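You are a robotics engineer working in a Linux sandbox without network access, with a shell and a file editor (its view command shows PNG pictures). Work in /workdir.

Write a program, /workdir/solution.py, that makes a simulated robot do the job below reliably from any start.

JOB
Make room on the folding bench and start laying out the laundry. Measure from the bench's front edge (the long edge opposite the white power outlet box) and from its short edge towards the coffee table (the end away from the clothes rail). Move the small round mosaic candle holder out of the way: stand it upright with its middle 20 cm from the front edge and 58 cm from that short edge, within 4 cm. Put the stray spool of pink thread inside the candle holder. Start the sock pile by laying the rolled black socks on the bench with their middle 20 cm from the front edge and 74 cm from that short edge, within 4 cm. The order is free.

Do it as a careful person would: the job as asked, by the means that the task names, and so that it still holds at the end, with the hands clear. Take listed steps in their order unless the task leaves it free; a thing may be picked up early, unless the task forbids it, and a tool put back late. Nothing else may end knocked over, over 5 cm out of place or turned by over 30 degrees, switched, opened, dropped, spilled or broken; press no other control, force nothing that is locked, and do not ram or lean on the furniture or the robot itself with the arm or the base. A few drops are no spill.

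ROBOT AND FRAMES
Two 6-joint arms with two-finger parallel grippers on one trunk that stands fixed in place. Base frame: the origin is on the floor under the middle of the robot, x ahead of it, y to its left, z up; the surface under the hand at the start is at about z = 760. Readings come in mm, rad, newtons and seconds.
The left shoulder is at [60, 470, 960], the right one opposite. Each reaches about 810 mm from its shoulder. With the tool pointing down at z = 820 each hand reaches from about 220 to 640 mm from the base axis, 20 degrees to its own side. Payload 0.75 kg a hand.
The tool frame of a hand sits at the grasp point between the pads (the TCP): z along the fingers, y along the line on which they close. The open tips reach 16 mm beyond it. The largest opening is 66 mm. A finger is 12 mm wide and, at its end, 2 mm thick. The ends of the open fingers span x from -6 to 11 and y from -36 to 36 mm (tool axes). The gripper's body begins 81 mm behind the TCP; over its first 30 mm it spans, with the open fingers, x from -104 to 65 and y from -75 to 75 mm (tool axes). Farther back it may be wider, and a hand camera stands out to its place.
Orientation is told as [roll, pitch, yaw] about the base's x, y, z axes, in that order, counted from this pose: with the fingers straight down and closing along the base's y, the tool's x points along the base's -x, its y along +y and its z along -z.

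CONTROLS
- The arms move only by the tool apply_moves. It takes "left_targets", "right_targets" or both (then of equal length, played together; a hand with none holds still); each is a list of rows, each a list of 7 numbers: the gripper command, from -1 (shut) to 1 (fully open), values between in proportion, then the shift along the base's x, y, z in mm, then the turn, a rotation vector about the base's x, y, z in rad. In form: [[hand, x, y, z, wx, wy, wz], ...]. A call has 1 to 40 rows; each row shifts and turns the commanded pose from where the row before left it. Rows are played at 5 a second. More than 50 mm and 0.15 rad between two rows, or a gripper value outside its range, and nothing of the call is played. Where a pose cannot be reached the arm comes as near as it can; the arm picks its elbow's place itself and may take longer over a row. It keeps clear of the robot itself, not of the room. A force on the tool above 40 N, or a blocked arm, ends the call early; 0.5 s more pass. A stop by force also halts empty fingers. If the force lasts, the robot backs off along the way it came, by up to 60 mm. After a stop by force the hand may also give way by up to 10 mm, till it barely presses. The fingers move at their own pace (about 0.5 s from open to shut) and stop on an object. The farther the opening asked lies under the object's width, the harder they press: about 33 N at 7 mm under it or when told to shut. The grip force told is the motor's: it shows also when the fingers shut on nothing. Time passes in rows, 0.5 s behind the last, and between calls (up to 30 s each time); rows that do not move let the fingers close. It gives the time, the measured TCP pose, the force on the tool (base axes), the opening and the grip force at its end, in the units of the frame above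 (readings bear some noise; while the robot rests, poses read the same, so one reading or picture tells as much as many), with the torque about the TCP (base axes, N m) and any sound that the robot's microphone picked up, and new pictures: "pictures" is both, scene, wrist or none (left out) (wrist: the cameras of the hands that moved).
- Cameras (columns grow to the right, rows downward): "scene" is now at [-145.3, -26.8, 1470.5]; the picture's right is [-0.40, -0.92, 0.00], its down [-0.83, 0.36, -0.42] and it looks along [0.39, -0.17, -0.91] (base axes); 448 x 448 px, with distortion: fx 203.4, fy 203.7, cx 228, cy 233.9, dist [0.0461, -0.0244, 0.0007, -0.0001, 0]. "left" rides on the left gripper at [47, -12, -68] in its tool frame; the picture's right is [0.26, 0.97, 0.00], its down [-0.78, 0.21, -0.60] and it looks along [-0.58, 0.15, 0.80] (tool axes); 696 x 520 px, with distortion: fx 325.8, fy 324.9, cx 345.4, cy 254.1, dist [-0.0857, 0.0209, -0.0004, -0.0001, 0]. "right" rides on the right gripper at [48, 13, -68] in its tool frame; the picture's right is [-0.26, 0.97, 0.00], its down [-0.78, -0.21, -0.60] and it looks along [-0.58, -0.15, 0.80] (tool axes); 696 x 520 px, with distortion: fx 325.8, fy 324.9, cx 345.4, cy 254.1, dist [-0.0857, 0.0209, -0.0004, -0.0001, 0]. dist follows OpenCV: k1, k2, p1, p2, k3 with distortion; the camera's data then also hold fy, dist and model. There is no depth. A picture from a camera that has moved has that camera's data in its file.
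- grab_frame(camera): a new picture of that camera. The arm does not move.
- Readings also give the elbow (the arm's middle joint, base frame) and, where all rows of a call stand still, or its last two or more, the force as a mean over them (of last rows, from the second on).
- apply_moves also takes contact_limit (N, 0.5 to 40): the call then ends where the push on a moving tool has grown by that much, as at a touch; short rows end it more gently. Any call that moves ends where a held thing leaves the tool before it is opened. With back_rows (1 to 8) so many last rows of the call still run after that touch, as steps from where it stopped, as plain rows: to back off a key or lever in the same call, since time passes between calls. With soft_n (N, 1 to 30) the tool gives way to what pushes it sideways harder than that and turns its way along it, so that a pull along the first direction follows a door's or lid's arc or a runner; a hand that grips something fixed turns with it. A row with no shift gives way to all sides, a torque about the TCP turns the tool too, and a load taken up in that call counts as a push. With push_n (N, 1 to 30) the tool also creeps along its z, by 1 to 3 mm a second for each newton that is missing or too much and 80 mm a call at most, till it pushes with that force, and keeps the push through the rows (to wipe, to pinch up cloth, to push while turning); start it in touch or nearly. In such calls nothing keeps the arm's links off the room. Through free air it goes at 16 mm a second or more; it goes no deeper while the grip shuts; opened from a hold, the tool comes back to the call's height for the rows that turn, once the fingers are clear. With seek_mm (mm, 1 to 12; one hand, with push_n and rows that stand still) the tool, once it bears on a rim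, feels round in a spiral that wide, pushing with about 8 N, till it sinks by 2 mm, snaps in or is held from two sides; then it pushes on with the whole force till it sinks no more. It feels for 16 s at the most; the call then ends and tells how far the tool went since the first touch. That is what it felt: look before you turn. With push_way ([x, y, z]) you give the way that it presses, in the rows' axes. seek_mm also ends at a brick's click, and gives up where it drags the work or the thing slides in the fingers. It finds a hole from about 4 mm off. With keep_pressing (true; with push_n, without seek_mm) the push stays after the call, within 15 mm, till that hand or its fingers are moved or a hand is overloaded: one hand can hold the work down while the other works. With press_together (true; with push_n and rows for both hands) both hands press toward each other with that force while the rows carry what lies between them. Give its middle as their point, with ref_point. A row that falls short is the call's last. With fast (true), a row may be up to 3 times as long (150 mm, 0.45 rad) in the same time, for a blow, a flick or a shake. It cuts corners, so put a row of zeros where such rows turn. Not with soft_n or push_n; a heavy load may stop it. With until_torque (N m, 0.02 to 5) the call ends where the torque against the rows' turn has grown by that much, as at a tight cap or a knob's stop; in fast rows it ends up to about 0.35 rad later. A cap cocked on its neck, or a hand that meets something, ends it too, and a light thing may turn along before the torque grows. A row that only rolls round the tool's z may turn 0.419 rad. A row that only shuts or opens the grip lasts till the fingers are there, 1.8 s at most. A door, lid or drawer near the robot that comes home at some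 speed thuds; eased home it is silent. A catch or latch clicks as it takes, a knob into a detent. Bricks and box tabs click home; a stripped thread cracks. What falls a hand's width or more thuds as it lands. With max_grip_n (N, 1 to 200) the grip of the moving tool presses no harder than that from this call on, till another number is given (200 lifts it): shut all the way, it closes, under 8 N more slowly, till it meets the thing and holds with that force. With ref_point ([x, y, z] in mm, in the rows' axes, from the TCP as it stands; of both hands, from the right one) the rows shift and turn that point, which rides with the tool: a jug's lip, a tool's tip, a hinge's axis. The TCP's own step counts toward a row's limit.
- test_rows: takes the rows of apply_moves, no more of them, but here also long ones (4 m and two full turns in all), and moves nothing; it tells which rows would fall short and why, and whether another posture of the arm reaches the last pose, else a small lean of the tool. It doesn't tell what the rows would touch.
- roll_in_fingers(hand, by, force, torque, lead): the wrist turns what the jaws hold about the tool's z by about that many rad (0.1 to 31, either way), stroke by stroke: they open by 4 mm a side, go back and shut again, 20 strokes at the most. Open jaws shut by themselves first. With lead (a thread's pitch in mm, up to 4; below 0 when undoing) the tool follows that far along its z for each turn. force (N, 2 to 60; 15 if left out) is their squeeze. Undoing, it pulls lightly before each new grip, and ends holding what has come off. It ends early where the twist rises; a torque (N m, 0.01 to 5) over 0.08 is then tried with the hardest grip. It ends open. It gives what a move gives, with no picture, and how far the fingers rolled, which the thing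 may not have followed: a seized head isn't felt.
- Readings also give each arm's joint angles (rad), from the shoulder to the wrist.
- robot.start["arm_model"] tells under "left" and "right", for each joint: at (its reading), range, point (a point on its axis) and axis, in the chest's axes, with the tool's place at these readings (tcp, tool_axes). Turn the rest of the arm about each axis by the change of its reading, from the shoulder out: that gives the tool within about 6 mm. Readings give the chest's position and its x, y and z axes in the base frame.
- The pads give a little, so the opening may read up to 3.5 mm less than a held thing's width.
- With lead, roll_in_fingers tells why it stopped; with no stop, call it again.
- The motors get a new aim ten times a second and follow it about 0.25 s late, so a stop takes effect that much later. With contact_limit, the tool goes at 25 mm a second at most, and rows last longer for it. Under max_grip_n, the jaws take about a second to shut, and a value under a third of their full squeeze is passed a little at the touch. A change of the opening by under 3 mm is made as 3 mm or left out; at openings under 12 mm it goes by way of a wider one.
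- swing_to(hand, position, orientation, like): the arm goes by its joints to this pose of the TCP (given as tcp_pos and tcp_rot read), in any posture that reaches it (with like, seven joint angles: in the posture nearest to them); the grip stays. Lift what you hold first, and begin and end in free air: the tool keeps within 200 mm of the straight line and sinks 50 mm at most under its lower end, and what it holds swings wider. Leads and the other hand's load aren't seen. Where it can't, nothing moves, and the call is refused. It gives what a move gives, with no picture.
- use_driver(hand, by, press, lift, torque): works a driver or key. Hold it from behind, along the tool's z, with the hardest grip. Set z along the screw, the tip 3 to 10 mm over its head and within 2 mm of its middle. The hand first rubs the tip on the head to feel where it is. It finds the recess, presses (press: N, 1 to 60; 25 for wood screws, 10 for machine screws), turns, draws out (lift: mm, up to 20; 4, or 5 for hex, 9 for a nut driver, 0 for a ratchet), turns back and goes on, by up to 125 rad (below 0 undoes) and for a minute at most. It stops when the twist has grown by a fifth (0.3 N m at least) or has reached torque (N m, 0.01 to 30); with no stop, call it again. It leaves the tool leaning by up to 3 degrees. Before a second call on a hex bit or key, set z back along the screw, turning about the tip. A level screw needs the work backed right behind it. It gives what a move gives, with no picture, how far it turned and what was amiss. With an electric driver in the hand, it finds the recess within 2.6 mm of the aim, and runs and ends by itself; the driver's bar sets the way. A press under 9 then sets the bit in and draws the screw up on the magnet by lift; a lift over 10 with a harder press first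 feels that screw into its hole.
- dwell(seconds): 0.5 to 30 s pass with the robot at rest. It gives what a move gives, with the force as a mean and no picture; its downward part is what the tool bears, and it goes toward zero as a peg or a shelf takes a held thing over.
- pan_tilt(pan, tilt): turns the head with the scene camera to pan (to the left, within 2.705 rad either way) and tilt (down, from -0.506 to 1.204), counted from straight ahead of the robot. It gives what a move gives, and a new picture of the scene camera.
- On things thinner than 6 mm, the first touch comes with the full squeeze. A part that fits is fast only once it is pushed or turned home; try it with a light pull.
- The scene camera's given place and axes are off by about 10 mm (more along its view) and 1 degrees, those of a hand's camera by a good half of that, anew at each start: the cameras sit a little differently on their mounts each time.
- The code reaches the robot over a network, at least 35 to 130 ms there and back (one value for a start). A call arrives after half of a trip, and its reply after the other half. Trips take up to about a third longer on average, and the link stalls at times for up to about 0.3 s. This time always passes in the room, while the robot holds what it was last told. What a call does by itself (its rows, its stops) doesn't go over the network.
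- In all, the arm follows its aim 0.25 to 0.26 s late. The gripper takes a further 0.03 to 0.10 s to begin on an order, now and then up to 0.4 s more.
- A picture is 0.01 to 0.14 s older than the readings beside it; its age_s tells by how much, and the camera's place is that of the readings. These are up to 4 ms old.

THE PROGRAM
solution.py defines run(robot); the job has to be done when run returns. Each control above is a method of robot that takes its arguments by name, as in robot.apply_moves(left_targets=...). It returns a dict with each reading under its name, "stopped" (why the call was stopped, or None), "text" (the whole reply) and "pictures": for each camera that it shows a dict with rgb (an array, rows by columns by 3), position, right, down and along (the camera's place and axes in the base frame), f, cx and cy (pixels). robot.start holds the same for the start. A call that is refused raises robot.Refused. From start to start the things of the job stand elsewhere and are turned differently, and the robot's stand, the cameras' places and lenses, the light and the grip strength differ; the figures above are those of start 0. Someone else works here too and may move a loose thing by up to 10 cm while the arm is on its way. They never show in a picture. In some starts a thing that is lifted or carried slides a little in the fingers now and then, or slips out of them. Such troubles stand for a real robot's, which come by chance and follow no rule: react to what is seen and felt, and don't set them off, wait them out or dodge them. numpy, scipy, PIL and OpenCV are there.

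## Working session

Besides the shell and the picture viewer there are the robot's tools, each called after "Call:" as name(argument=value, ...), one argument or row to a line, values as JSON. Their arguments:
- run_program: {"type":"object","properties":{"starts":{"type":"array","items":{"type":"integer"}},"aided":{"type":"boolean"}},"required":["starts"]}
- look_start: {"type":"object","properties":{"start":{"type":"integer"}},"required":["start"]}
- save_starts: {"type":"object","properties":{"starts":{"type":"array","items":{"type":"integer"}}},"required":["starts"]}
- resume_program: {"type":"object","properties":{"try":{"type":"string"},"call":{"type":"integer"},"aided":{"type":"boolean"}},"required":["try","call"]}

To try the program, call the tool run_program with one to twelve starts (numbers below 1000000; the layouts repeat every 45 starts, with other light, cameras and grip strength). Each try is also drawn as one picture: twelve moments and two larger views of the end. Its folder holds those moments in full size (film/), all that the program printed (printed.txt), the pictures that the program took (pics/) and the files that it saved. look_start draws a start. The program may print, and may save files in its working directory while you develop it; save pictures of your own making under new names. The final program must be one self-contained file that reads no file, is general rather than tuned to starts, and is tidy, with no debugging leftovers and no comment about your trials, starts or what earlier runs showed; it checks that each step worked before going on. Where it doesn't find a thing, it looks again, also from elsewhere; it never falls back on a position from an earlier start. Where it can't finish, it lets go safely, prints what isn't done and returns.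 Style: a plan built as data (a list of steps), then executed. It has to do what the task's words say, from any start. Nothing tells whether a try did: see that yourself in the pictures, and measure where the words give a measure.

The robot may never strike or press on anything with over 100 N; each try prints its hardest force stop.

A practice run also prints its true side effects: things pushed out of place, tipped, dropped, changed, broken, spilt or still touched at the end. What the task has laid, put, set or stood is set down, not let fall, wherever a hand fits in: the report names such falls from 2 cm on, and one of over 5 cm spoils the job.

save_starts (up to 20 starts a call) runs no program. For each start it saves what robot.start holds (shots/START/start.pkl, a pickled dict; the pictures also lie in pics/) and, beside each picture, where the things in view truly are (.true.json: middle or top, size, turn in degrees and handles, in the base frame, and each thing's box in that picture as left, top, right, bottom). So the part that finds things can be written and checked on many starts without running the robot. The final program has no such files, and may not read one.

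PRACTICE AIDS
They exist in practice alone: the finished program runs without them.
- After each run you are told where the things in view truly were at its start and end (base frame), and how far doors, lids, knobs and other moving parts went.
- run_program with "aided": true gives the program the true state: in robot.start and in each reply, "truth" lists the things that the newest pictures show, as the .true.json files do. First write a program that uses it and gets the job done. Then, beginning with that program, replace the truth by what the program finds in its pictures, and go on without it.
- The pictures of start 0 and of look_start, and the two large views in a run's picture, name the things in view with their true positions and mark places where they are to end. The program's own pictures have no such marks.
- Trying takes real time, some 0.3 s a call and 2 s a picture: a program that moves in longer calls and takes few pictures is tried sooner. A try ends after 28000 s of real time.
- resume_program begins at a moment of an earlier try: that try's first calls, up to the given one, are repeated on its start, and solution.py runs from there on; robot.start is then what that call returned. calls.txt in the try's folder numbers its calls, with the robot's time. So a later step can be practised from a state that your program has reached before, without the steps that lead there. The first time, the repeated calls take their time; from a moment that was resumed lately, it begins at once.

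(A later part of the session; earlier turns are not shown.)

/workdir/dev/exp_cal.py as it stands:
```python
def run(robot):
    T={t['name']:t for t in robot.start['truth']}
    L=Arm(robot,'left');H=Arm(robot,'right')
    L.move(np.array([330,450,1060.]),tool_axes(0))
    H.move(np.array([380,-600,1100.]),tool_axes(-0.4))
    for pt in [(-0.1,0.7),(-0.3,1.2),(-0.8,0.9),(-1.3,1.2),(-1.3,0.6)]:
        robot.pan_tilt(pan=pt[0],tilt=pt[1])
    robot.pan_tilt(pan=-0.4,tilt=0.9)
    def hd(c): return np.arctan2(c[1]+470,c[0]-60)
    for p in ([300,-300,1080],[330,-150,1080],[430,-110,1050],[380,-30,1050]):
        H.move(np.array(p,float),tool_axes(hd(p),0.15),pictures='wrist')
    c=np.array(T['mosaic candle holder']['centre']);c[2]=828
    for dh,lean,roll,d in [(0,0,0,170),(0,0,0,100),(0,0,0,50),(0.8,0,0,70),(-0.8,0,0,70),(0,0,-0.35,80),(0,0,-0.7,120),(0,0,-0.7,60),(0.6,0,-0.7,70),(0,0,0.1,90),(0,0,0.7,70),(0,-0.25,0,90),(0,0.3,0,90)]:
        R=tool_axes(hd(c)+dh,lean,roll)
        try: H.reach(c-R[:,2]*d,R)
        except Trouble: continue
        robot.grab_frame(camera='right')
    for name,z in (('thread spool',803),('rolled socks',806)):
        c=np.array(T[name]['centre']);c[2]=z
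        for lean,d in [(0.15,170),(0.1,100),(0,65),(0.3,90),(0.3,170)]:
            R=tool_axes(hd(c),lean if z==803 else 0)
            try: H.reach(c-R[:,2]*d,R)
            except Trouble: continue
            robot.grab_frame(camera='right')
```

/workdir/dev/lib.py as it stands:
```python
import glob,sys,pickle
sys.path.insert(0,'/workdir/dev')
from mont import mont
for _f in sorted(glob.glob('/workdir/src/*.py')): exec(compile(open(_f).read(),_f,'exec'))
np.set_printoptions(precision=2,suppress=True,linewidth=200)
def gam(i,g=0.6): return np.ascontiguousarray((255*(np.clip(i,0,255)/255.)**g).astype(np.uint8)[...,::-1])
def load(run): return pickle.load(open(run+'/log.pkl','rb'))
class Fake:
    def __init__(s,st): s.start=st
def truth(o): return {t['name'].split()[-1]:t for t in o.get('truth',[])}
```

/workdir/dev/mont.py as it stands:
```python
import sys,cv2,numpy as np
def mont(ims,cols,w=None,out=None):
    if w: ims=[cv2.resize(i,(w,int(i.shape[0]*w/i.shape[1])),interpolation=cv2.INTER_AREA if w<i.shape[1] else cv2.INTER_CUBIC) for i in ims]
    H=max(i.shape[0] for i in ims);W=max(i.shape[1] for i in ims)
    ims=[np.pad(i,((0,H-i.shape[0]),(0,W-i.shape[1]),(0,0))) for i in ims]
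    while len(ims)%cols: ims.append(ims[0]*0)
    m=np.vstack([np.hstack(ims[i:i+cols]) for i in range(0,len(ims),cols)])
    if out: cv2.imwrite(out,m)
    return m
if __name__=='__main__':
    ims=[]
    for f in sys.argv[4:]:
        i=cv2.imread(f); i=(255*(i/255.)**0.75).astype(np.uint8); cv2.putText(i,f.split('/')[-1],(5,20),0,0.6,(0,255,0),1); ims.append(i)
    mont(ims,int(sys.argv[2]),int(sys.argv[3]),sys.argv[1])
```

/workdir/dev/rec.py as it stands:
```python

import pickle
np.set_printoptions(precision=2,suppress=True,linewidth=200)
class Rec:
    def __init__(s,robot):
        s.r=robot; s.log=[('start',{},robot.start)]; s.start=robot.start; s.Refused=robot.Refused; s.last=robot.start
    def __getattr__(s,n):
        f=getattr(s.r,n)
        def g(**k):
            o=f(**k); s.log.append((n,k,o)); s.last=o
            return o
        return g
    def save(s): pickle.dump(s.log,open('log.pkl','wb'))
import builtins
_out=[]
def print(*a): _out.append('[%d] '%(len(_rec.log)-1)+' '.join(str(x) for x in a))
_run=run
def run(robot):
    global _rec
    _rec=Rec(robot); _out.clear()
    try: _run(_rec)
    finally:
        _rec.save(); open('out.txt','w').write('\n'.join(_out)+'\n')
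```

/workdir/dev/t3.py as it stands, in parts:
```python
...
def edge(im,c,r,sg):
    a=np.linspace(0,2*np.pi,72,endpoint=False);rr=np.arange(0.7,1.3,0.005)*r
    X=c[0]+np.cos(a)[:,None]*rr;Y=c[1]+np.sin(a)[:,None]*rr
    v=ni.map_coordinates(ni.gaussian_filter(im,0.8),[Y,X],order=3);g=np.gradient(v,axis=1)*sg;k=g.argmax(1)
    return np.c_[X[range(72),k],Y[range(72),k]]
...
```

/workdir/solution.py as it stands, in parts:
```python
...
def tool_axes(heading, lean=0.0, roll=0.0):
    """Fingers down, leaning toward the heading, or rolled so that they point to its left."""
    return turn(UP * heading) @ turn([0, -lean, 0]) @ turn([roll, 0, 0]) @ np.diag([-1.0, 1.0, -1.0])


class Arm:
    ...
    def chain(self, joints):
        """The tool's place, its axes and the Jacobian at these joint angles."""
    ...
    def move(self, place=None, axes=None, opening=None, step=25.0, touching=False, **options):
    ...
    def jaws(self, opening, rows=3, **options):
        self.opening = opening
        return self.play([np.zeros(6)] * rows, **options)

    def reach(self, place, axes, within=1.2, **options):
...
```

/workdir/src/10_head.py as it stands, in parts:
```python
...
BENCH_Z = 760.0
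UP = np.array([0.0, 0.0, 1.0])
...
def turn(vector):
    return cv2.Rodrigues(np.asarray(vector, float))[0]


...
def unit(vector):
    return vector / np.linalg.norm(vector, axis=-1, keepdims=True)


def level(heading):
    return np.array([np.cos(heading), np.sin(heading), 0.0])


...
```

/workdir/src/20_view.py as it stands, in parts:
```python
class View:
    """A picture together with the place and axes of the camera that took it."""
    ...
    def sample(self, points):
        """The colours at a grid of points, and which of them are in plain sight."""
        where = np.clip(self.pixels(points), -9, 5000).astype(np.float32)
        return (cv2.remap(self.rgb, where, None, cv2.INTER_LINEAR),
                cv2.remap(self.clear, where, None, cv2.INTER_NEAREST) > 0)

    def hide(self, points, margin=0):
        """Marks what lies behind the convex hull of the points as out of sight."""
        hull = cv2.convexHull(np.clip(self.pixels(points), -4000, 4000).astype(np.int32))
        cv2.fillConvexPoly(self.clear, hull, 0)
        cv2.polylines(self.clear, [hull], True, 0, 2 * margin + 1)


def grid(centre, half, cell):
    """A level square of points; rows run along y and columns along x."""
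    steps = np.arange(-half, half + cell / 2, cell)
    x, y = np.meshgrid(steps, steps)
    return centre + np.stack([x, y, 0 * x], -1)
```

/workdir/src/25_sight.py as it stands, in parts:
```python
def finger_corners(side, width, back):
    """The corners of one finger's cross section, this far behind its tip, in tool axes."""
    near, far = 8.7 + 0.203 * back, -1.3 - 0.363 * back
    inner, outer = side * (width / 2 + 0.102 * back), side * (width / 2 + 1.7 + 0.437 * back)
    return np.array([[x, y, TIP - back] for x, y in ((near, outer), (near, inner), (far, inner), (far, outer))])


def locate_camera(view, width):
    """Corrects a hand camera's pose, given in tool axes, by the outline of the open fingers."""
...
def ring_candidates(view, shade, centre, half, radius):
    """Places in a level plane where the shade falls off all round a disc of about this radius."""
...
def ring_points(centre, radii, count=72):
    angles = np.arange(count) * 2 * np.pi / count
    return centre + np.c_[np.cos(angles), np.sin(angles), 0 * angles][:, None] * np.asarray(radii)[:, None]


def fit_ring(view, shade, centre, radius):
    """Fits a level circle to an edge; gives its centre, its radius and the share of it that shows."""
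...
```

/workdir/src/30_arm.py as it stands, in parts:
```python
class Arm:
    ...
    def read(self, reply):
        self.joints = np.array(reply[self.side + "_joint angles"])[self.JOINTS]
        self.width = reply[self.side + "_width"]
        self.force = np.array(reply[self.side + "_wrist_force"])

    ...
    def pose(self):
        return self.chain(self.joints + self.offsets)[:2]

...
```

```bash
cd /workdir && cat > dev/cal.py <<'E'
from lib import *
OFF={2:[-0.87,-0.36,0.16,0.31,1.4,-2.32],3:[-1.75,-0.39,0.18,4.57,0.46,2.04],5:[-0.54,-0.89,1.37,2.07,-1.97,2.21],12:[-0.1,0.43,-1.,1.87,0.28,-0.71],16:[0.78,0.08,0.13,-1.43,-0.92,1.76],32:[0.74,0.44,-0.34,-0.41,-1.83,1.45]}
OBS=pickle.load(open('dev/obs.pkl','rb'))
def views(s,cal=True):
    L=load(f'runs/006_start{s}');a=Arm(Fake(L[0][2]),'right');mt=OBS[s][2];a.offsets=np.radians(OFF[s])*cal;T={}
    for i,(n,k,o) in enumerate(L):
        T.update(truth(o))
        if 'right_width' in o:a.read(o)
        if 'right' not in o['pictures']:continue
        p,R=a.pose();v=View(o['pictures']['right'],p+R@mt[0],R@mt[1])
        for side in(-1,1): v.hide(p+np.vstack([finger_corners(side,66,b) for b in(0,70)])@R.T,3)
        yield i,a,v,dict(T)
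E
cat > dev/t9.py <<'E'
from cal import *
ims=[]
for s in OFF:
    V=list(views(s))
    for j in (2,5,6,7,8,10,11,12,14,16):
        i,a,v,T=V[j];c=np.array(T['holder']['centre']);c[2]=828
        ims.append(gam(v.sample(grid(c,35,.4))[0],.5))
        if j==6: print(s,np.median(v.sample(ring_points(c,np.arange(12,30,1.)))[0],0).round().astype(int).T[[0,2]].tolist())
mont(ims,10,None,'view/a.png')
E
python3 dev/t9.py
```

```text
2 [[2, 2, 3, 2, 2, 2, 5, 18, 34, 38, 45, 50, 54, 50, 49, 54, 55, 60], [1, 1, 2, 1, 1, 1, 1, 6, 15, 17, 23, 28, 28, 26, 30, 32, 33, 33]]
3 [[4, 4, 3, 3, 3, 6, 13, 30, 40, 44, 46, 45, 52, 55, 58, 68, 77, 81], [2, 1, 1, 1, 1, 1, 5, 13, 17, 20, 22, 22, 25, 29, 30, 34, 37, 42]]
5 [[3, 4, 2, 3, 3, 2, 4, 17, 36, 42, 45, 54, 53, 44, 60, 64, 73, 82], [2, 2, 2, 1, 1, 2, 1, 6, 19, 21, 26, 32, 34, 24, 37, 41, 43, 47]]
12 [[3, 3, 2, 2, 2, 2, 5, 22, 31, 40, 46, 50, 47, 48, 55, 57, 57, 64], [1, 1, 1, 1, 1, 0, 1, 9, 15, 18, 20, 25, 24, 23, 30, 30, 33, 35]]
16 [[3, 2, 3, 3, 2, 2, 5, 21, 39, 43, 44, 52, 51, 56, 63, 70, 70, 72], [1, 1, 1, 1, 1, 1, 1, 9, 20, 22, 25, 30, 29, 32, 37, 40, 42, 46]]
32 [[1, 1, 2, 2, 2, 4, 11, 28, 39, 58, 73, 68, 76, 75, 92, 126, 130, 139], [0, 0, 0, 0, 1, 1, 2, 12, 19, 30, 44, 45, 50, 51, 58, 69, 71, 73]]
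```

View /workdir/view/a.png

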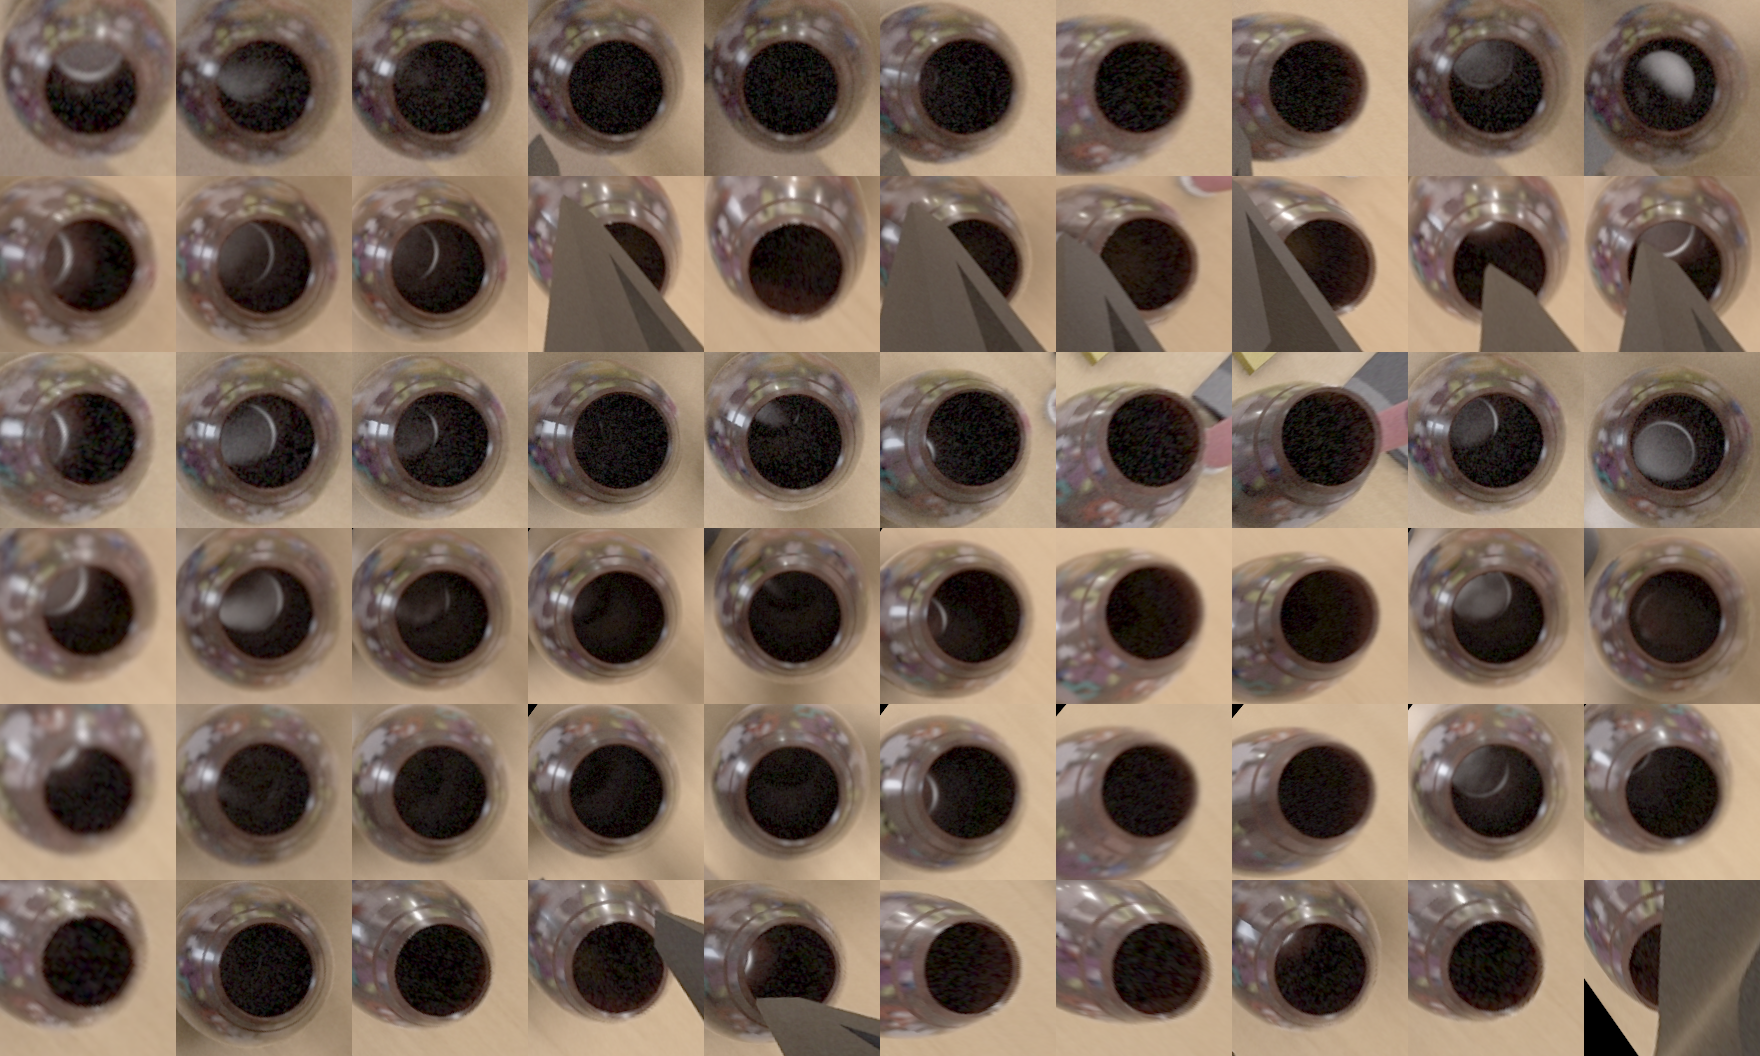

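```bash
cd /workdir && cat > dev/t10.py <<'E'
from lib import *
ims=[]
for s in (3,16):
    L=load(f'runs/006_start{s}');b=truth(L[0][2])['bench'];u=level(np.pi/4);w=level(-np.pi/4)
    O=np.array(b['top'])-660*u-130*w
    for o in [o for n,k,o in L if n=='pan_tilt'][0:5:2]:
        v=View(o['pictures']['scene'])
        U,W=np.meshgrid(np.arange(2200,-200,-4.),np.arange(1150,-150,-4.))
        rgb=v.sample(O+U[...,None]*u+W[...,None]*w)[0];im=gam(rgb,.8)
        for a in range(0,2200,200):
            for c in range(0,1100,100): cv2.circle(im,((2200-a)//4,(1150-c)//4),1,(255,0,0),-1)
        ims.append(im)
        if s==16: ims.append(gam(np.repeat((rgb[...,1:2]-rgb[...,2:3])*4,3,2),1))
mont(ims[:3]+ims[3::2]+ims[4::2],3,None,'view/a.png')
E
python3 dev/t10.py
```

```text
(no output)
```

View /workdir/view/a.png

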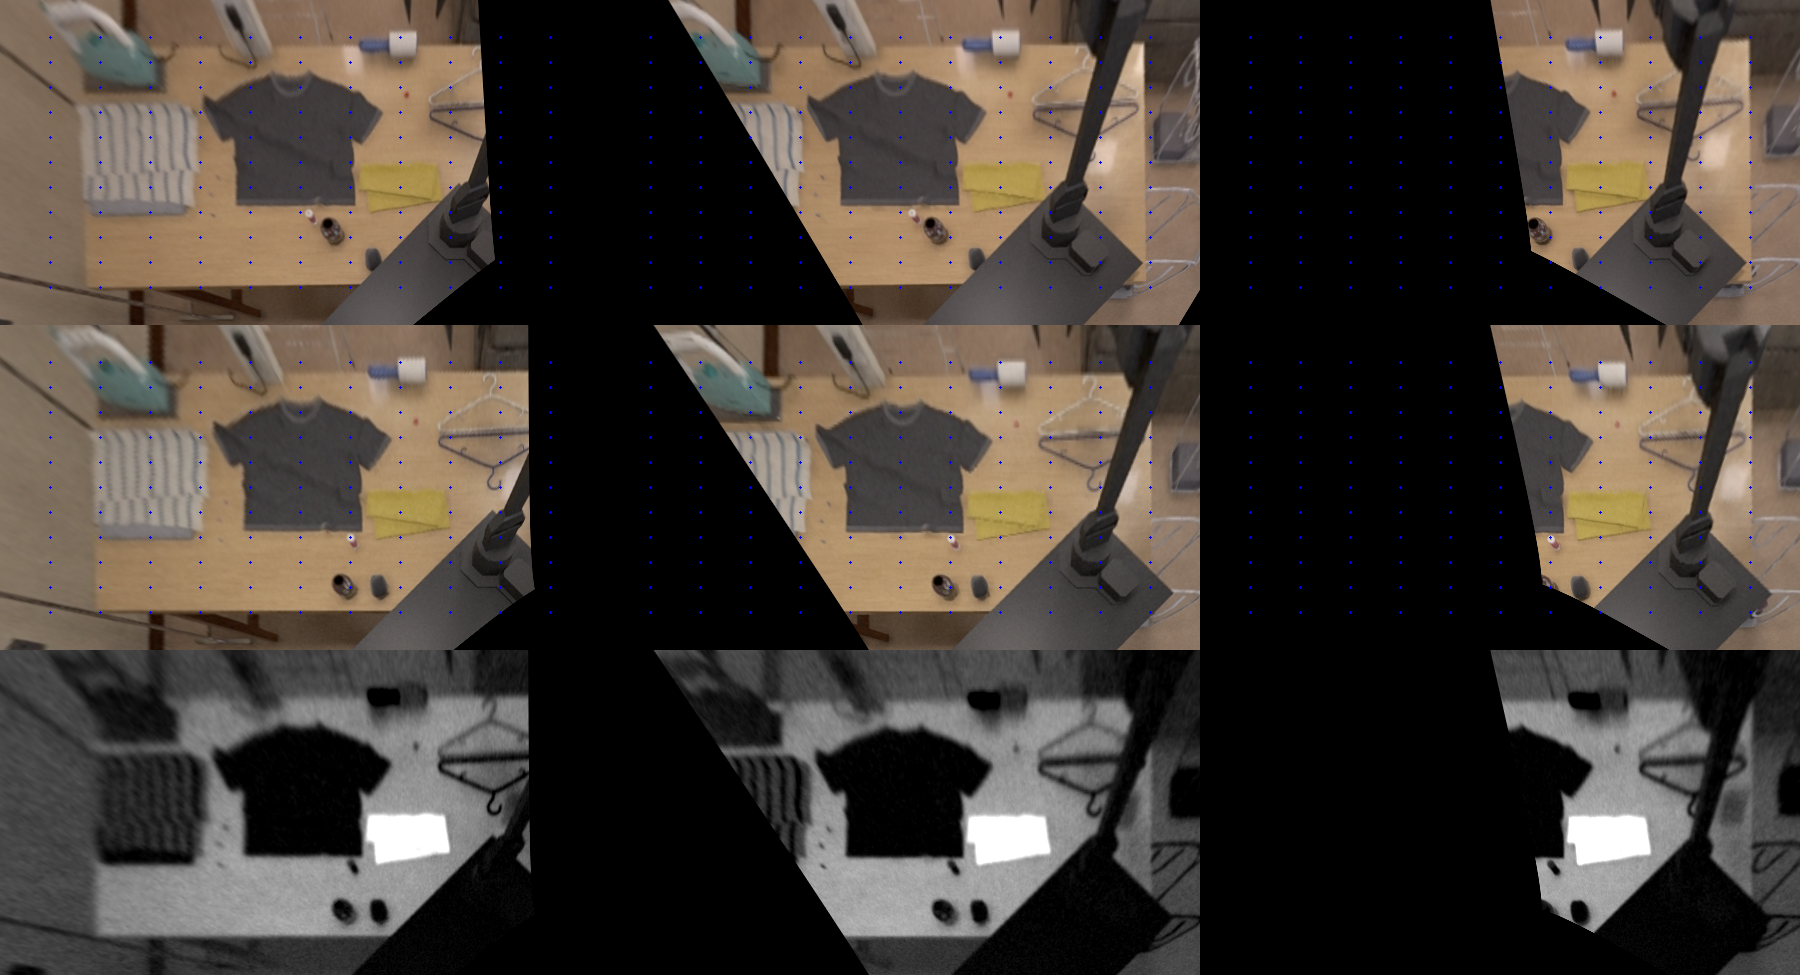

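```bash
cd /workdir && cat > src/27_bench.py <<'E'
class Bench:
    """The bench's top, counted from the corner of its front edge and its coffee table end.

    The robot works at the front edge, and seen from there the coffee table end is the right one.
    """

    SIZE = np.array([1830.0, 950.0])

    def __init__(self, x, y, heading, length=SIZE[0], depth=SIZE[1]):
        self.corner = np.array([x, y, BENCH_Z])
        self.ways = np.array([level(heading), level(heading - np.pi / 2)])
        self.size = np.array([length, depth])

    def point(self, from_end, from_front):
        return self.corner + np.stack([from_end, from_front], -1) @ self.ways

    def measure(self, points):
        return (points - self.corner) @ self.ways.T

    def holds(self, points, margin=0.0):
        measures = self.measure(points)
        return ((measures > margin) & (measures < self.size - margin)).all(-1)

    def edges(self):
        """The ends and the outward normal of the front, back, near short and far short edge."""
        (along, across), (length, depth) = self.ways, self.ways * self.size[:, None]
        a, b, c, d = self.corner, self.corner + length, self.corner + depth, self.corner + length + depth
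        return [(a, b, -across), (c, d, across), (a, c, -along), (b, d, along)]


def rough_bench(views):
    """The corner and heading of the bench-sized rectangle whose outline best borders yellow wood."""
    cell = 12.0
    length, depth = (Bench.SIZE / cell).round().astype(int)
    steps = np.arange(-2400, 2400, cell)
    samples = [view.sample(grid(UP * BENCH_Z, 2400, cell)[:-1, :-1]) for view in views]
    count = sum(clear.astype(float) for _, clear in samples)
    wood = sum((rgb[..., 1] - rgb[..., 2]) * clear for rgb, clear in samples) / np.where(count, count, np.nan)
    best = (-np.inf,)
    for heading in np.radians(np.arange(0, 180, 1.0)):
        points = Bench(0, 0, heading).point(*np.meshgrid(steps, steps[steps > 0]))
        plan = cv2.remap(wood, ((points[..., :2] + 2400) / cell).astype(np.float32), None, cv2.INTER_LINEAR,
                         borderValue=np.nan)
        rise = [np.nan_to_num(np.clip(np.roll(plan, -2, axis) - np.roll(plan, 2, axis), -10, 10)) for axis in (0, 1)]
        long = np.cumsum(rise[0][:-depth] - rise[0][depth:], 1)
        short = np.cumsum(rise[1][:, :-length] - rise[1][:, length:], 0)
        score = long[:, length:] - long[:, :-length] + short[depth:] - short[:-depth]
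        best = max(best, (score.max(), *points[np.unravel_index(score.argmax(), score.shape)][:2], heading))
    return np.array(best[1:])


def edge_rays(view, start, end, outward, span):
    """Lines of sight, in camera axes, to where the wood ends near an expected edge."""
    points = np.linspace(start, end, 62)[1:-1, None] + outward * np.arange(-span, span, 0.5)[:, None]
    rgb, clear = view.sample(points)
    slope = ndimage.gaussian_filter1d(rgb[..., 1] - 0.6 * rgb[..., 2], 5, order=1, mode="nearest")
    steepest = slope.argmin(1)
    good = clear.all(1) & (slope.min(1) < -0.15) & (rgb[..., 1] - rgb[..., 2] > 6).all(1)
    return unit(points[range(len(points)), steepest][good] - view.position) @ view.axes


def find_bench(pictures):
    """Fits the bench and the head camera's seat on its mount to the edges in several pictures."""
    given = [View(picture) for picture in pictures]
    spread = np.array([8, 8, 12, 0.012, 0.012, 0.012, 1e3, 1e3, 1, 30, 30])
    expected = np.r_[np.zeros(6), rough_bench(given), Bench.SIZE]

    def seats(guess):
        return [(view.position + view.axes @ guess[:3], view.axes @ turn(guess[3:6])) for view in given]

    def misfit(guess, sights):
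        edges = Bench(*guess[6:]).edges()
        gaps = [rays @ axes.T @ unit(np.cross(start - position, end - position)) / 0.002
                for (position, axes), seen in zip(seats(guess), sights) for (start, end, _), rays in zip(edges, seen)]
        return np.concatenate([0.3 * np.arcsinh(gap) for gap in gaps] + [(guess - expected) / spread])

    guess = expected
    for span in (60, 25, 15):
        sights = [[edge_rays(View(picture, *seat), *edge, span) for edge in Bench(*guess[6:]).edges()]
                  for picture, seat in zip(pictures, seats(guess))]
        fit = least_squares(misfit, guess, args=(sights,), x_scale=spread)
        guess = fit.x
    front, _, end, _ = np.sum([[len(rays) for rays in seen] for seen in sights], 0)
    print("bench", guess, front, end, np.mean(np.abs(fit.fun) < 0.4))  #DBG
    if min(front, end) < 25 or np.mean(np.abs(fit.fun) < 0.4) < 0.6:
        return None
    return Bench(*guess[6:])


E
cat > dev/t11.py <<'E'
from lib import *
import time
for s in (2,3,5,12,16,32):
    L=load(f'runs/006_start{s}');b=truth(L[0][2])['bench'];u=level(np.pi/4);w=level(-np.pi/4)
    O=np.array(b['top'])-660*u-130*w;B=Bench(*O[:2],np.pi/4);t=time.time()
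    F=find_bench([o['pictures']['scene'] for n,k,o in L if n=='pan_tilt'][:5])
    print(s,B.measure(F.point(580,200))-[580,200],B.measure(F.point(740,200))-[740,200],time.time()-t)
E
python3 dev/t11.py
```

```text
bench [   4.29   -0.87   -3.3    -0.01    0.01   -0.   -275.05 -587.85    0.79 1830.65  949.44] 81 146 0.9826732673267327
2 [-0.26  0.87] [-0.26  0.79] 0.8160812854766846
bench [   1.      5.29  -20.12   -0.01    0.01    0.01 -307.89 -620.76    0.79 1831.72  948.52] 101 173 0.9717741935483871
3 [3.6  1.19] [3.6  0.99] 0.7256319522857666
bench [  -2.76    1.83  -17.82    0.01   -0.01    0.01 -165.17 -472.04    0.79 1855.34  940.19] 111 32 0.8949152542372881
5 [109.72  -3.05] [109.72  -3.05] 1.2000579833984375
bench [  -2.66    3.65   16.4    -0.01    0.      0.02 -237.93 -551.99    0.79 1785.9   956.22] 106 153 0.9334811529933481
12 [1.87 1.69] [1.87 1.58] 0.8207647800445557
bench [   1.46    2.46   -4.58    0.     -0.01    0.   -235.8  -554.6     0.79 1830.91  947.08] 108 157 0.962890625
16 [1.91 3.93] [1.9  3.53] 0.7299649715423584
bench [   3.79    4.46  -16.92   -0.02   -0.01    0.02 -236.87 -549.66    0.79 1835.8   951.88] 107 144 0.9696969696969697
32 [4.32 0.61] [4.32 0.46] 0.7787463665008545
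```

```bash
cd /workdir && python3 - <<'E'
s=open('src/27_bench.py').read()
a=s.index("        long = np.cumsum");b=s.index("        best = max(best")
s=s[:a]+'''        long, short = np.cumsum(rise[0], 1), np.cumsum(rise[1], 0)
        long, short = long[:, length:] - long[:, :-length], short[depth:] - short[:-depth]
        score = (long[:-depth] - ndimage.minimum_filter1d(long, 11, 0)[depth:]
                 + short[:, :-length] - ndimage.minimum_filter1d(short, 25, 1)[:, length:])
'''+s[b:]
open('src/27_bench.py','w').write(s)
E
python3 dev/t11.py | grep -v bench
cat > src/26_things.py <<'E'
HOLDER, SPOOL, SOCKS = "candle holder", "thread spool", "rolled socks"
MOUTH_RADIUS, HOLDER_RADIUS, HOLDER_HEIGHT = 18.7, 39.0, 68.0
SPOOL_RADIUS, SPOOL_HEIGHT = 14.1, 43.0
SOCKS_SIZE = np.array([78.0, 54.0, 46.0])


def is_mouth(view, centre, radius):
    """The holder's mouth is black within, and ringed by speckled glass."""
    inside, seen_inside = view.sample(ring_points(centre, radius * np.linspace(0.4, 0.85, 6)))
    around, seen_around = view.sample(ring_points(centre, radius * np.linspace(1.15, 1.6, 6)))
    if min(seen_inside.mean(), seen_around.mean()) < 0.4:
        return False
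    black = np.percentile(inside[seen_inside].mean(-1), 30)
    dull, bright = np.percentile(around[seen_around].mean(-1), [15, 85])
    return black < 0.4 * dull and dull > 12 and bright > 1.3 * dull


def is_pink(rgb):
    red, green, blue = np.moveaxis(rgb, -1, 0) + 4
    return (red > 1.55 * green) & (blue > 0.74 * green) & (red > 35)


def is_flange(view, centre, radius):
    """The spool's top is an even pale disc with a hole, over pink thread wherever the side shows."""
    disc, seen = view.sample(ring_points(centre, radius * np.linspace(0.45, 0.75, 5)))
    hole, _ = view.sample(ring_points(centre, radius * np.array([0.0, 0.1]), 8))
    if seen.mean() < 0.6:
        return False
    red, _, blue = np.median(disc[seen], 0)
    dull, bright = np.percentile(disc[seen][:, 2], [10, 90])
    if blue < max(35, 0.58 * red) or bright > 1.7 * dull or hole[..., 2].min() > 0.88 * dull:
        return False
    sight = unit(view.position - centre)
    flank = centre + 0.85 * radius * unit(sight * [1, 1, 0]) - np.outer(np.linspace(14, 36, 12), UP)
    thread, seen = view.sample(flank[None])
    return sight[2] > 0.95 or not seen.all() or is_pink(thread).any()


RINGS = {HOLDER: (darkness, is_mouth, MOUTH_RADIUS, BENCH_Z + HOLDER_HEIGHT),
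         SPOOL: (paleness, is_flange, SPOOL_RADIUS, BENCH_Z + SPOOL_HEIGHT)}


def find_top(view, name, near, half, bench):
    """The centre of an upright holder's or spool's round top, at the distance that its size gives."""
    shade, confirm, radius, height = RINGS[name]
    best, most = None, 0.62
    for guess in ring_candidates(view, shade, np.r_[near[:2], height], half, radius):
        if bench.holds(guess, -30):
            centre, size, share = fit_ring(view, shade, guess, radius)
            if share > most and 0.8 < size / radius < 1.25 and confirm(view, centre, size):
                best, most = view.position + (centre - view.position) * radius / size, share
    return best


E
sed -i 's/\[:6\]\]$/[:8]]/' src/25_sight.py
cat > dev/t12.py <<'E'
from cal import *
for cal in (0,1):
  for s in OFF:
    out={HOLDER:'',SPOOL:''};E={HOLDER:[],SPOOL:[]}
    for i,a,v,T in views(s,cal):
        B=Bench(*(np.array(T['bench']['top'])-660*level(np.pi/4)-130*level(-np.pi/4))[:2],np.pi/4)
        for name in RINGS:
            c=np.array(T[name.split()[1]]['centre']);c[2]=RINGS[name][3]
            vis=v.sample(ring_points(c,[RINGS[name][2]]))[1].mean()
            f=find_top(v,name,np.array([430,-130,0]),320,B)
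            out[name]+=('.' if vis<.9 else 'm') if f is None else 'o' if np.linalg.norm(f-c)<(25 if cal else 60) else 'X'
            if f is not None and np.linalg.norm(c-v.position)<190:E[name].append(f-c)
    print(cal,s,*out.values(),*([(np.mean(e,0),np.std(e,0)) for e in E.values()] if cal else []))
E
python3 dev/t12.py
```

```text
2 [-0.31  0.91] [-0.31  0.85] 0.962322473526001
3 [3.6  1.19] [3.6  0.99] 0.9364759922027588
5 [0.67 1.92] [0.67 1.64] 0.9237844944000244
12 [1.91 1.71] [1.91 1.6 ] 0.9514708518981934
16 [1.92 3.89] [1.92 3.5 ] 0.8867018222808838
32 [4.32 0.61] [4.32 0.46] 0.926372766494751
0 2 .oo..ooooooooooooo.....ooooo .oo..o....ooo.....oooooo...o
0 3 oooo.oo.oo.o.moo.......ooooo ooooooom.oooooooooooooo.....
0 5 ooo..ooooooooooooo.....o...o ooooooo.oooooo...oooooo....m
0 12 ooo..ooooooooooooo.....ooooo .ooooo...ooomo...oooooo.....
0 16 ..ooooooooooooooo.....ooooo ooooooo...ooo....oooooo...o
0 32 o.oooooo.omooooo...oooooo oooooo...om.o.mooooooo.oo
1 2 .oo..ooooooooooooo.....ooooo .oo..o....oXX.....oooooo...o (array([-0.81, -0.19,  0.94]), array([0.45, 1.22, 1.34])) (array([-2.71, -3.86,  3.46]), array([0.37, 0.31, 0.68]))
1 3 oooo.oo.oo.o.ooo.o.....ooooo ooooooooooooooooooooooo..... (array([ 1.52,  1.03, -0.67]), array([2.07, 1.24, 1.68])) (array([-1.89, -0.51,  2.97]), array([1.62, 0.86, 1.36]))
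1 5 ooo..ooooooooooooo.....o...o ooooooo.oooooo...oooooo....o (array([1.19, 0.2 , 1.23]), array([1.38, 0.66, 1.41])) (array([-0.08,  0.9 ,  1.09]), array([0.61, 0.52, 1.04]))
1 12 XXo..ooooooooooooo.....ooooo .ooooo...ooo.o...oooooo..... (array([ 2.44,  0.93, -1.82]), array([1.74, 1.16, 1.6 ])) (array([-0.09,  2.51, -0.65]), array([0.27, 0.43, 1.34]))
1 16 ..ooooooooooooooo.....ooooo ooooooo...ooo....oooooo...o (array([ 0.9 ,  0.22, -0.51]), array([1.14, 0.68, 0.82])) (array([-0.34,  0.18, -0.37]), array([0.38, 0.12, 0.51]))
1 32 o.oooooo.ooooooo...oooXoo oooooo...oo.o.oooooooo.oo (array([ 2.02,  1.66, -1.81]), array([1.65, 1.7 , 1.67])) (array([ 2.61,  3.06, -3.01]), array([1.03, 0.41, 1.81]))
```

```bash
cd /workdir && cat > src/40_eye.py <<'E'
class Eye:
    """A hand camera. Its sightings of round tops also tell how far the arm's joints read wrong."""

    SPREAD = np.radians([0.7, 0.6, 0.8, 3.0, 2.0, 2.0])

    def __init__(self, arm):
        self.arm = arm
        place, axes = arm.pose()
        view = View(arm.robot.start["pictures"][arm.side])
        self.mount = (view.position - place) @ axes, axes.T @ view.axes
        self.marks, self.latest, self.sightings = [], {}, []

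    def picture(self):
        return self.arm.robot.grab_frame(camera=self.arm.side)["pictures"][self.arm.side]

    def find_mount(self, pictures):
        blend = dict(pictures[0], rgb=np.mean([picture["rgb"] for picture in pictures], 0))
        mount = locate_camera(View(blend, *self.mount), self.arm.width)
        self.mount = mount or self.mount
        return mount is not None

    def seat(self, place, axes):
        return place + axes @ self.mount[0], axes @ self.mount[1]

    def view(self, picture):
        place, axes = self.arm.pose()
        view = View(picture, *self.seat(place, axes))
        for side in (-1, 1):
            view.hide(place + np.vstack([finger_corners(side, self.arm.width, back) for back in (0, 70)]) @ axes.T, 2)
        return view

    def adjust(self, marks, sightings):
        def misfit(guess):
            gaps = [guess[:6] / self.SPREAD]
            for mark, joints, seen in sightings:
                position, axes = self.seat(*self.arm.chain(joints + guess[:6])[:2])
                expected = (np.r_[guess[6:].reshape(-1, 2)[mark], marks[mark][2]] - position) @ axes
                distance = np.linalg.norm(seen)
                gaps.append(np.cross(expected, seen / distance) / (0.3 + distance / 250))
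                gaps.append([np.arcsinh((np.linalg.norm(expected) - distance) / (distance / 105) ** 2)])
            return np.concatenate(gaps)

        guess = np.r_[self.arm.offsets, np.ravel([mark[:2] for mark in marks])]
        return least_squares(misfit, guess, x_scale=np.r_[self.SPREAD, [10] * 2 * len(marks)], max_nfev=8)

    def note(self, name, seen):
        """Takes in a sighting, given in camera axes, and tells where that top is."""
        height = RINGS[name][3]
        position, axes = self.seat(*self.arm.pose())
        options = [(self.marks + [np.r_[(position + axes @ seen)[:2], height]], len(self.marks), 9.0)]
        if name in self.latest:
            options.append((self.marks, self.latest[name], 0.0))
        fits = [(self.adjust(marks, self.sightings + [(mark, self.arm.joints, seen)]), marks, mark, doubt)
                for marks, mark, doubt in options]
        fit, marks, mark, _ = min(fits, key=lambda option: option[0].cost + option[3])
        self.sightings = self.sightings[-24:] + [(mark, self.arm.joints, seen)]
        self.marks = [np.r_[spot, old[2]] for spot, old in zip(fit.x[6:].reshape(-1, 2), marks)]
        self.latest[name], self.arm.offsets = mark, fit.x[:6]
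        position, axes = self.seat(*self.arm.pose())
        sight = axes @ seen
        print("note", name, mark, [round(f[0].cost, 1) for f in fits], np.degrees(fit.x[:6]), position + sight, position + sight * (height - position[2]) / sight[2])  #DBG
        return position + sight * (height - position[2]) / sight[2]


E
cat > dev/exp_g.py <<'E'
def tr(robot,n):
    for _,_,o in reversed(robot.log):
        for t in o.get('truth',[]):
            if t['name'].endswith(n): return t
def run(robot):
    L=Arm(robot,'left');H=Arm(robot,'right');eye=Eye(H)
    L.move(np.array([330,450,1060.]),tool_axes(0))
    B=Bench(*(np.array(tr(robot,'bench')['top'])-660*level(np.pi/4)-130*level(-np.pi/4))[:2],np.pi/4)
    def hd(c): return np.arctan2(c[1]+470,c[0]-60)
    def look(name,c):
        v=eye.view(eye.picture());f=find_top(v,name,c,130,B)
        t=tr(robot,name);print('truth',t['centre'],t['tilt'])
        return None if f is None else eye.note(name,(f-v.position)@v.axes)
    def show(tag):
        eye.picture();print(tag,'w',H.width,'F',H.force,'tcp',H.pose()[0],[(tr(robot,n)['centre'],tr(robot,n)['tilt']) for n in(HOLDER,SPOOL)])
    c=np.array(tr(robot,HOLDER)['centre']);c[2]=828
    roll={419:0.7,383:0.0,392:0.45,422:0.9}[int(c[0])]
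    H.move(c+[0,0,220],tool_axes(hd(c),0.15));print(eye.find_mount([eye.picture()]))
    c=look(HOLDER,c)
    H.move(c+[0,0,90],tool_axes(hd(c)));c=look(HOLDER,c)
    R=tool_axes(hd(c),0,-roll);out=level(hd(c)-np.pi/2)
    H.move(c-R[:,2]*50,R,opening=34);c=look(HOLDER,c)
    H.move(c-R[:,2]*50,R);c=look(HOLDER,c)
    tcp=c+out*22-UP*3+R[:,2]*2-R[:,0]*3
    H.reach(tcp-R[:,2]*40,R,opening=24)
    H.move(tcp,R,step=8,touching=True);print('miss',H.pose()[0]-tcp);show('in')
    H.jaws(0,rows=5);show('shut')
    p=H.pose()[0]
    H.move(p+UP*60,R,step=12);show('lift')
    robot.dwell(seconds=3);show('wait')
    H.move(p+UP*15,R,step=12)
    for k in range(3):
        H.move(p+UP*(5-5*k),R,step=4,touching=True);show('down')
    H.jaws(22,rows=3);show('open')
    H.move(H.pose()[0]-R[:,2]*50,R,step=10);show('out')
    H.move(c+[0,0,90],tool_axes(hd(c)),opening=66);c=look(HOLDER,c)
    s=np.array(tr(robot,SPOOL)['centre']);s[2]=803;R=tool_axes(hd(s))
    for d in (110,55,45):
        H.move(s+UP*d,R);s=look(SPOOL,s)
    tcp=s+UP*(16-7)-R[:,0]*3.5
    H.reach(tcp+UP*15,R,opening=46);H.reach(tcp,R,step=8)
    H.jaws(0,rows=5);show('spool shut');off=H.pose()[0]-s;print('off',off)
    H.move(tcp+UP*100,R);show('spool lift')
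    R=tool_axes(hd(c));tcp=c+UP*off[2]-R[:,0]*3.5
    H.move(tcp+UP*75,R);H.reach(tcp+UP*53,R);show('over')
    for d in (30,15,5,0,-5,-10,-15):
        H.move(tcp+UP*d,R,step=6,touching=True);show('ins %d'%d)
        if H.pose()[0][2]-tcp[2]-d>7:break
    H.jaws(H.width+3,rows=3);show('rel')
    H.jaws(H.width+3,rows=3);show('rel')
    H.jaws(22);H.move(tcp+UP*60,R,step=10);show('end')
E
cat src/*.py dev/exp_g.py dev/rec.py > solution.py
```

```text
(no output)
```

Call:
run_program(
  starts=[5,12,16,15],
  aided=true,
)

```text
start 5: the program ran to its end; ended at 73 s after 72 calls; force stops 0; side effects: thread is still touched; picture: runs/007_start5/film.png
truly, at the start (base frame, mm): mosaic candle holder middle [419.0, -172.0, 794.0], turned 106.0 degrees; front of the bench top [318.0, -177.0, 760.0], turned -135.0 degrees; thread spool middle [522.0, -205.0, 781.0], turned -133.0 degrees; rolled socks middle [304.0, -130.0, 781.0]; washcloth middle [443.0, -426.0, 766.0], its own corners [[452.0, -259.0, 763.0], [277.0, -497.0, 763.0], [311.0, -464.0, 769.0], [544.0, -292.0, 763.0]], 59% lying open
truly, at the end (base frame, mm): mosaic candle holder middle [427.0, -172.0, 794.0], turned 95.0 degrees; front of the bench top [318.0, -177.0, 760.0], turned -135.0 degrees; thread spool middle [431.0, -170.0, 860.0], turned -124.0 degrees; rolled socks middle [304.0, -130.0, 781.0]; washcloth middle [443.0, -426.0, 766.0], its own corners [[452.0, -259.0, 763.0], [277.0, -497.0, 763.0], [311.0, -464.0, 769.0], [544.0, -292.0, 763.0]], 59% lying open

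start 12: the program ran to its end; ended at 64 s after 65 calls; force stops 0; side effects: mosaic ball tipped; picture: runs/007_start12/film.png
truly, at the start (base frame, mm): mosaic candle holder middle [383.0, -103.0, 794.0], turned 74.0 degrees; front of the bench top [318.0, -177.0, 760.0], turned -135.0 degrees; thread spool middle [548.0, -180.0, 781.0], turned 55.0 degrees; rolled socks middle [304.0, -130.0, 781.0]; washcloth middle [443.0, -426.0, 766.0], its own corners [[452.0, -259.0, 763.0], [277.0, -497.0, 763.0], [311.0, -464.0, 769.0], [544.0, -292.0, 763.0]], 59% lying open
truly, at the end (base frame, mm): mosaic candle holder middle [376.0, -102.0, 797.0], turned 68.0 degrees; front of the bench top [318.0, -177.0, 760.0], turned -135.0 degrees; thread spool middle [379.0, -105.0, 783.0], turned 57.0 degrees; rolled socks middle [304.0, -130.0, 781.0]; washcloth middle [443.0, -426.0, 766.0], its own corners [[452.0, -259.0, 763.0], [277.0, -497.0, 763.0], [311.0, -464.0, 769.0], [544.0, -292.0, 763.0]], 59% lying open

start 16: the program ran to its end; ended at 70 s after 69 calls; force stops 0; side effects: thread is still touched; picture: runs/007_start16/film.png
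truly, at the start (base frame, mm): mosaic candle holder middle [392.0, -36.0, 794.0], turned -125.0 degrees; front of the bench top [318.0, -177.0, 760.0], turned -135.0 degrees; thread spool middle [494.0, -182.0, 781.0], turned 53.0 degrees; rolled socks middle [304.0, -130.0, 781.0]; washcloth middle [443.0, -426.0, 766.0], its own corners [[452.0, -259.0, 763.0], [277.0, -497.0, 763.0], [311.0, -464.0, 769.0], [544.0, -292.0, 763.0]], 59% lying open
truly, at the end (base frame, mm): mosaic candle holder middle [382.0, -31.0, 794.0], turned -125.0 degrees; front of the bench top [318.0, -177.0, 760.0], turned -135.0 degrees; thread spool middle [383.0, -29.0, 860.0], turned 79.0 degrees; rolled socks middle [304.0, -130.0, 781.0]; washcloth middle [443.0, -426.0, 766.0], its own corners [[452.0, -259.0, 763.0], [277.0, -497.0, 763.0], [311.0, -464.0, 769.0], [544.0, -292.0, 763.0]], 59% lying open

start 15: the program ran to its end; ended at 74 s after 75 calls; force stops 0; side effects: thread is still touched; picture: runs/007_start15/film.png
truly, at the start (base frame, mm): mosaic candle holder middle [422.0, -131.0, 794.0], turned -169.0 degrees; front of the bench top [318.0, -177.0, 760.0], turned -135.0 degrees; thread spool middle [539.0, -157.0, 781.0], turned 66.0 degrees; rolled socks middle [304.0, -130.0, 781.0]; washcloth middle [443.0, -426.0, 766.0], its own corners [[452.0, -259.0, 763.0], [277.0, -497.0, 763.0], [311.0, -464.0, 769.0], [544.0, -292.0, 763.0]], 59% lying open
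truly, at the end (base frame, mm): mosaic candle holder middle [438.0, -144.0, 794.0], turned -175.0 degrees; front of the bench top [318.0, -177.0, 760.0], turned -135.0 degrees; thread spool middle [437.0, -147.0, 863.0], turned 73.0 degrees; rolled socks middle [304.0, -130.0, 781.0]; washcloth middle [443.0, -426.0, 766.0], its own corners [[452.0, -259.0, 763.0], [277.0, -497.0, 763.0], [311.0, -464.0, 769.0], [544.0, -292.0, 763.0]], 59% lying open
```

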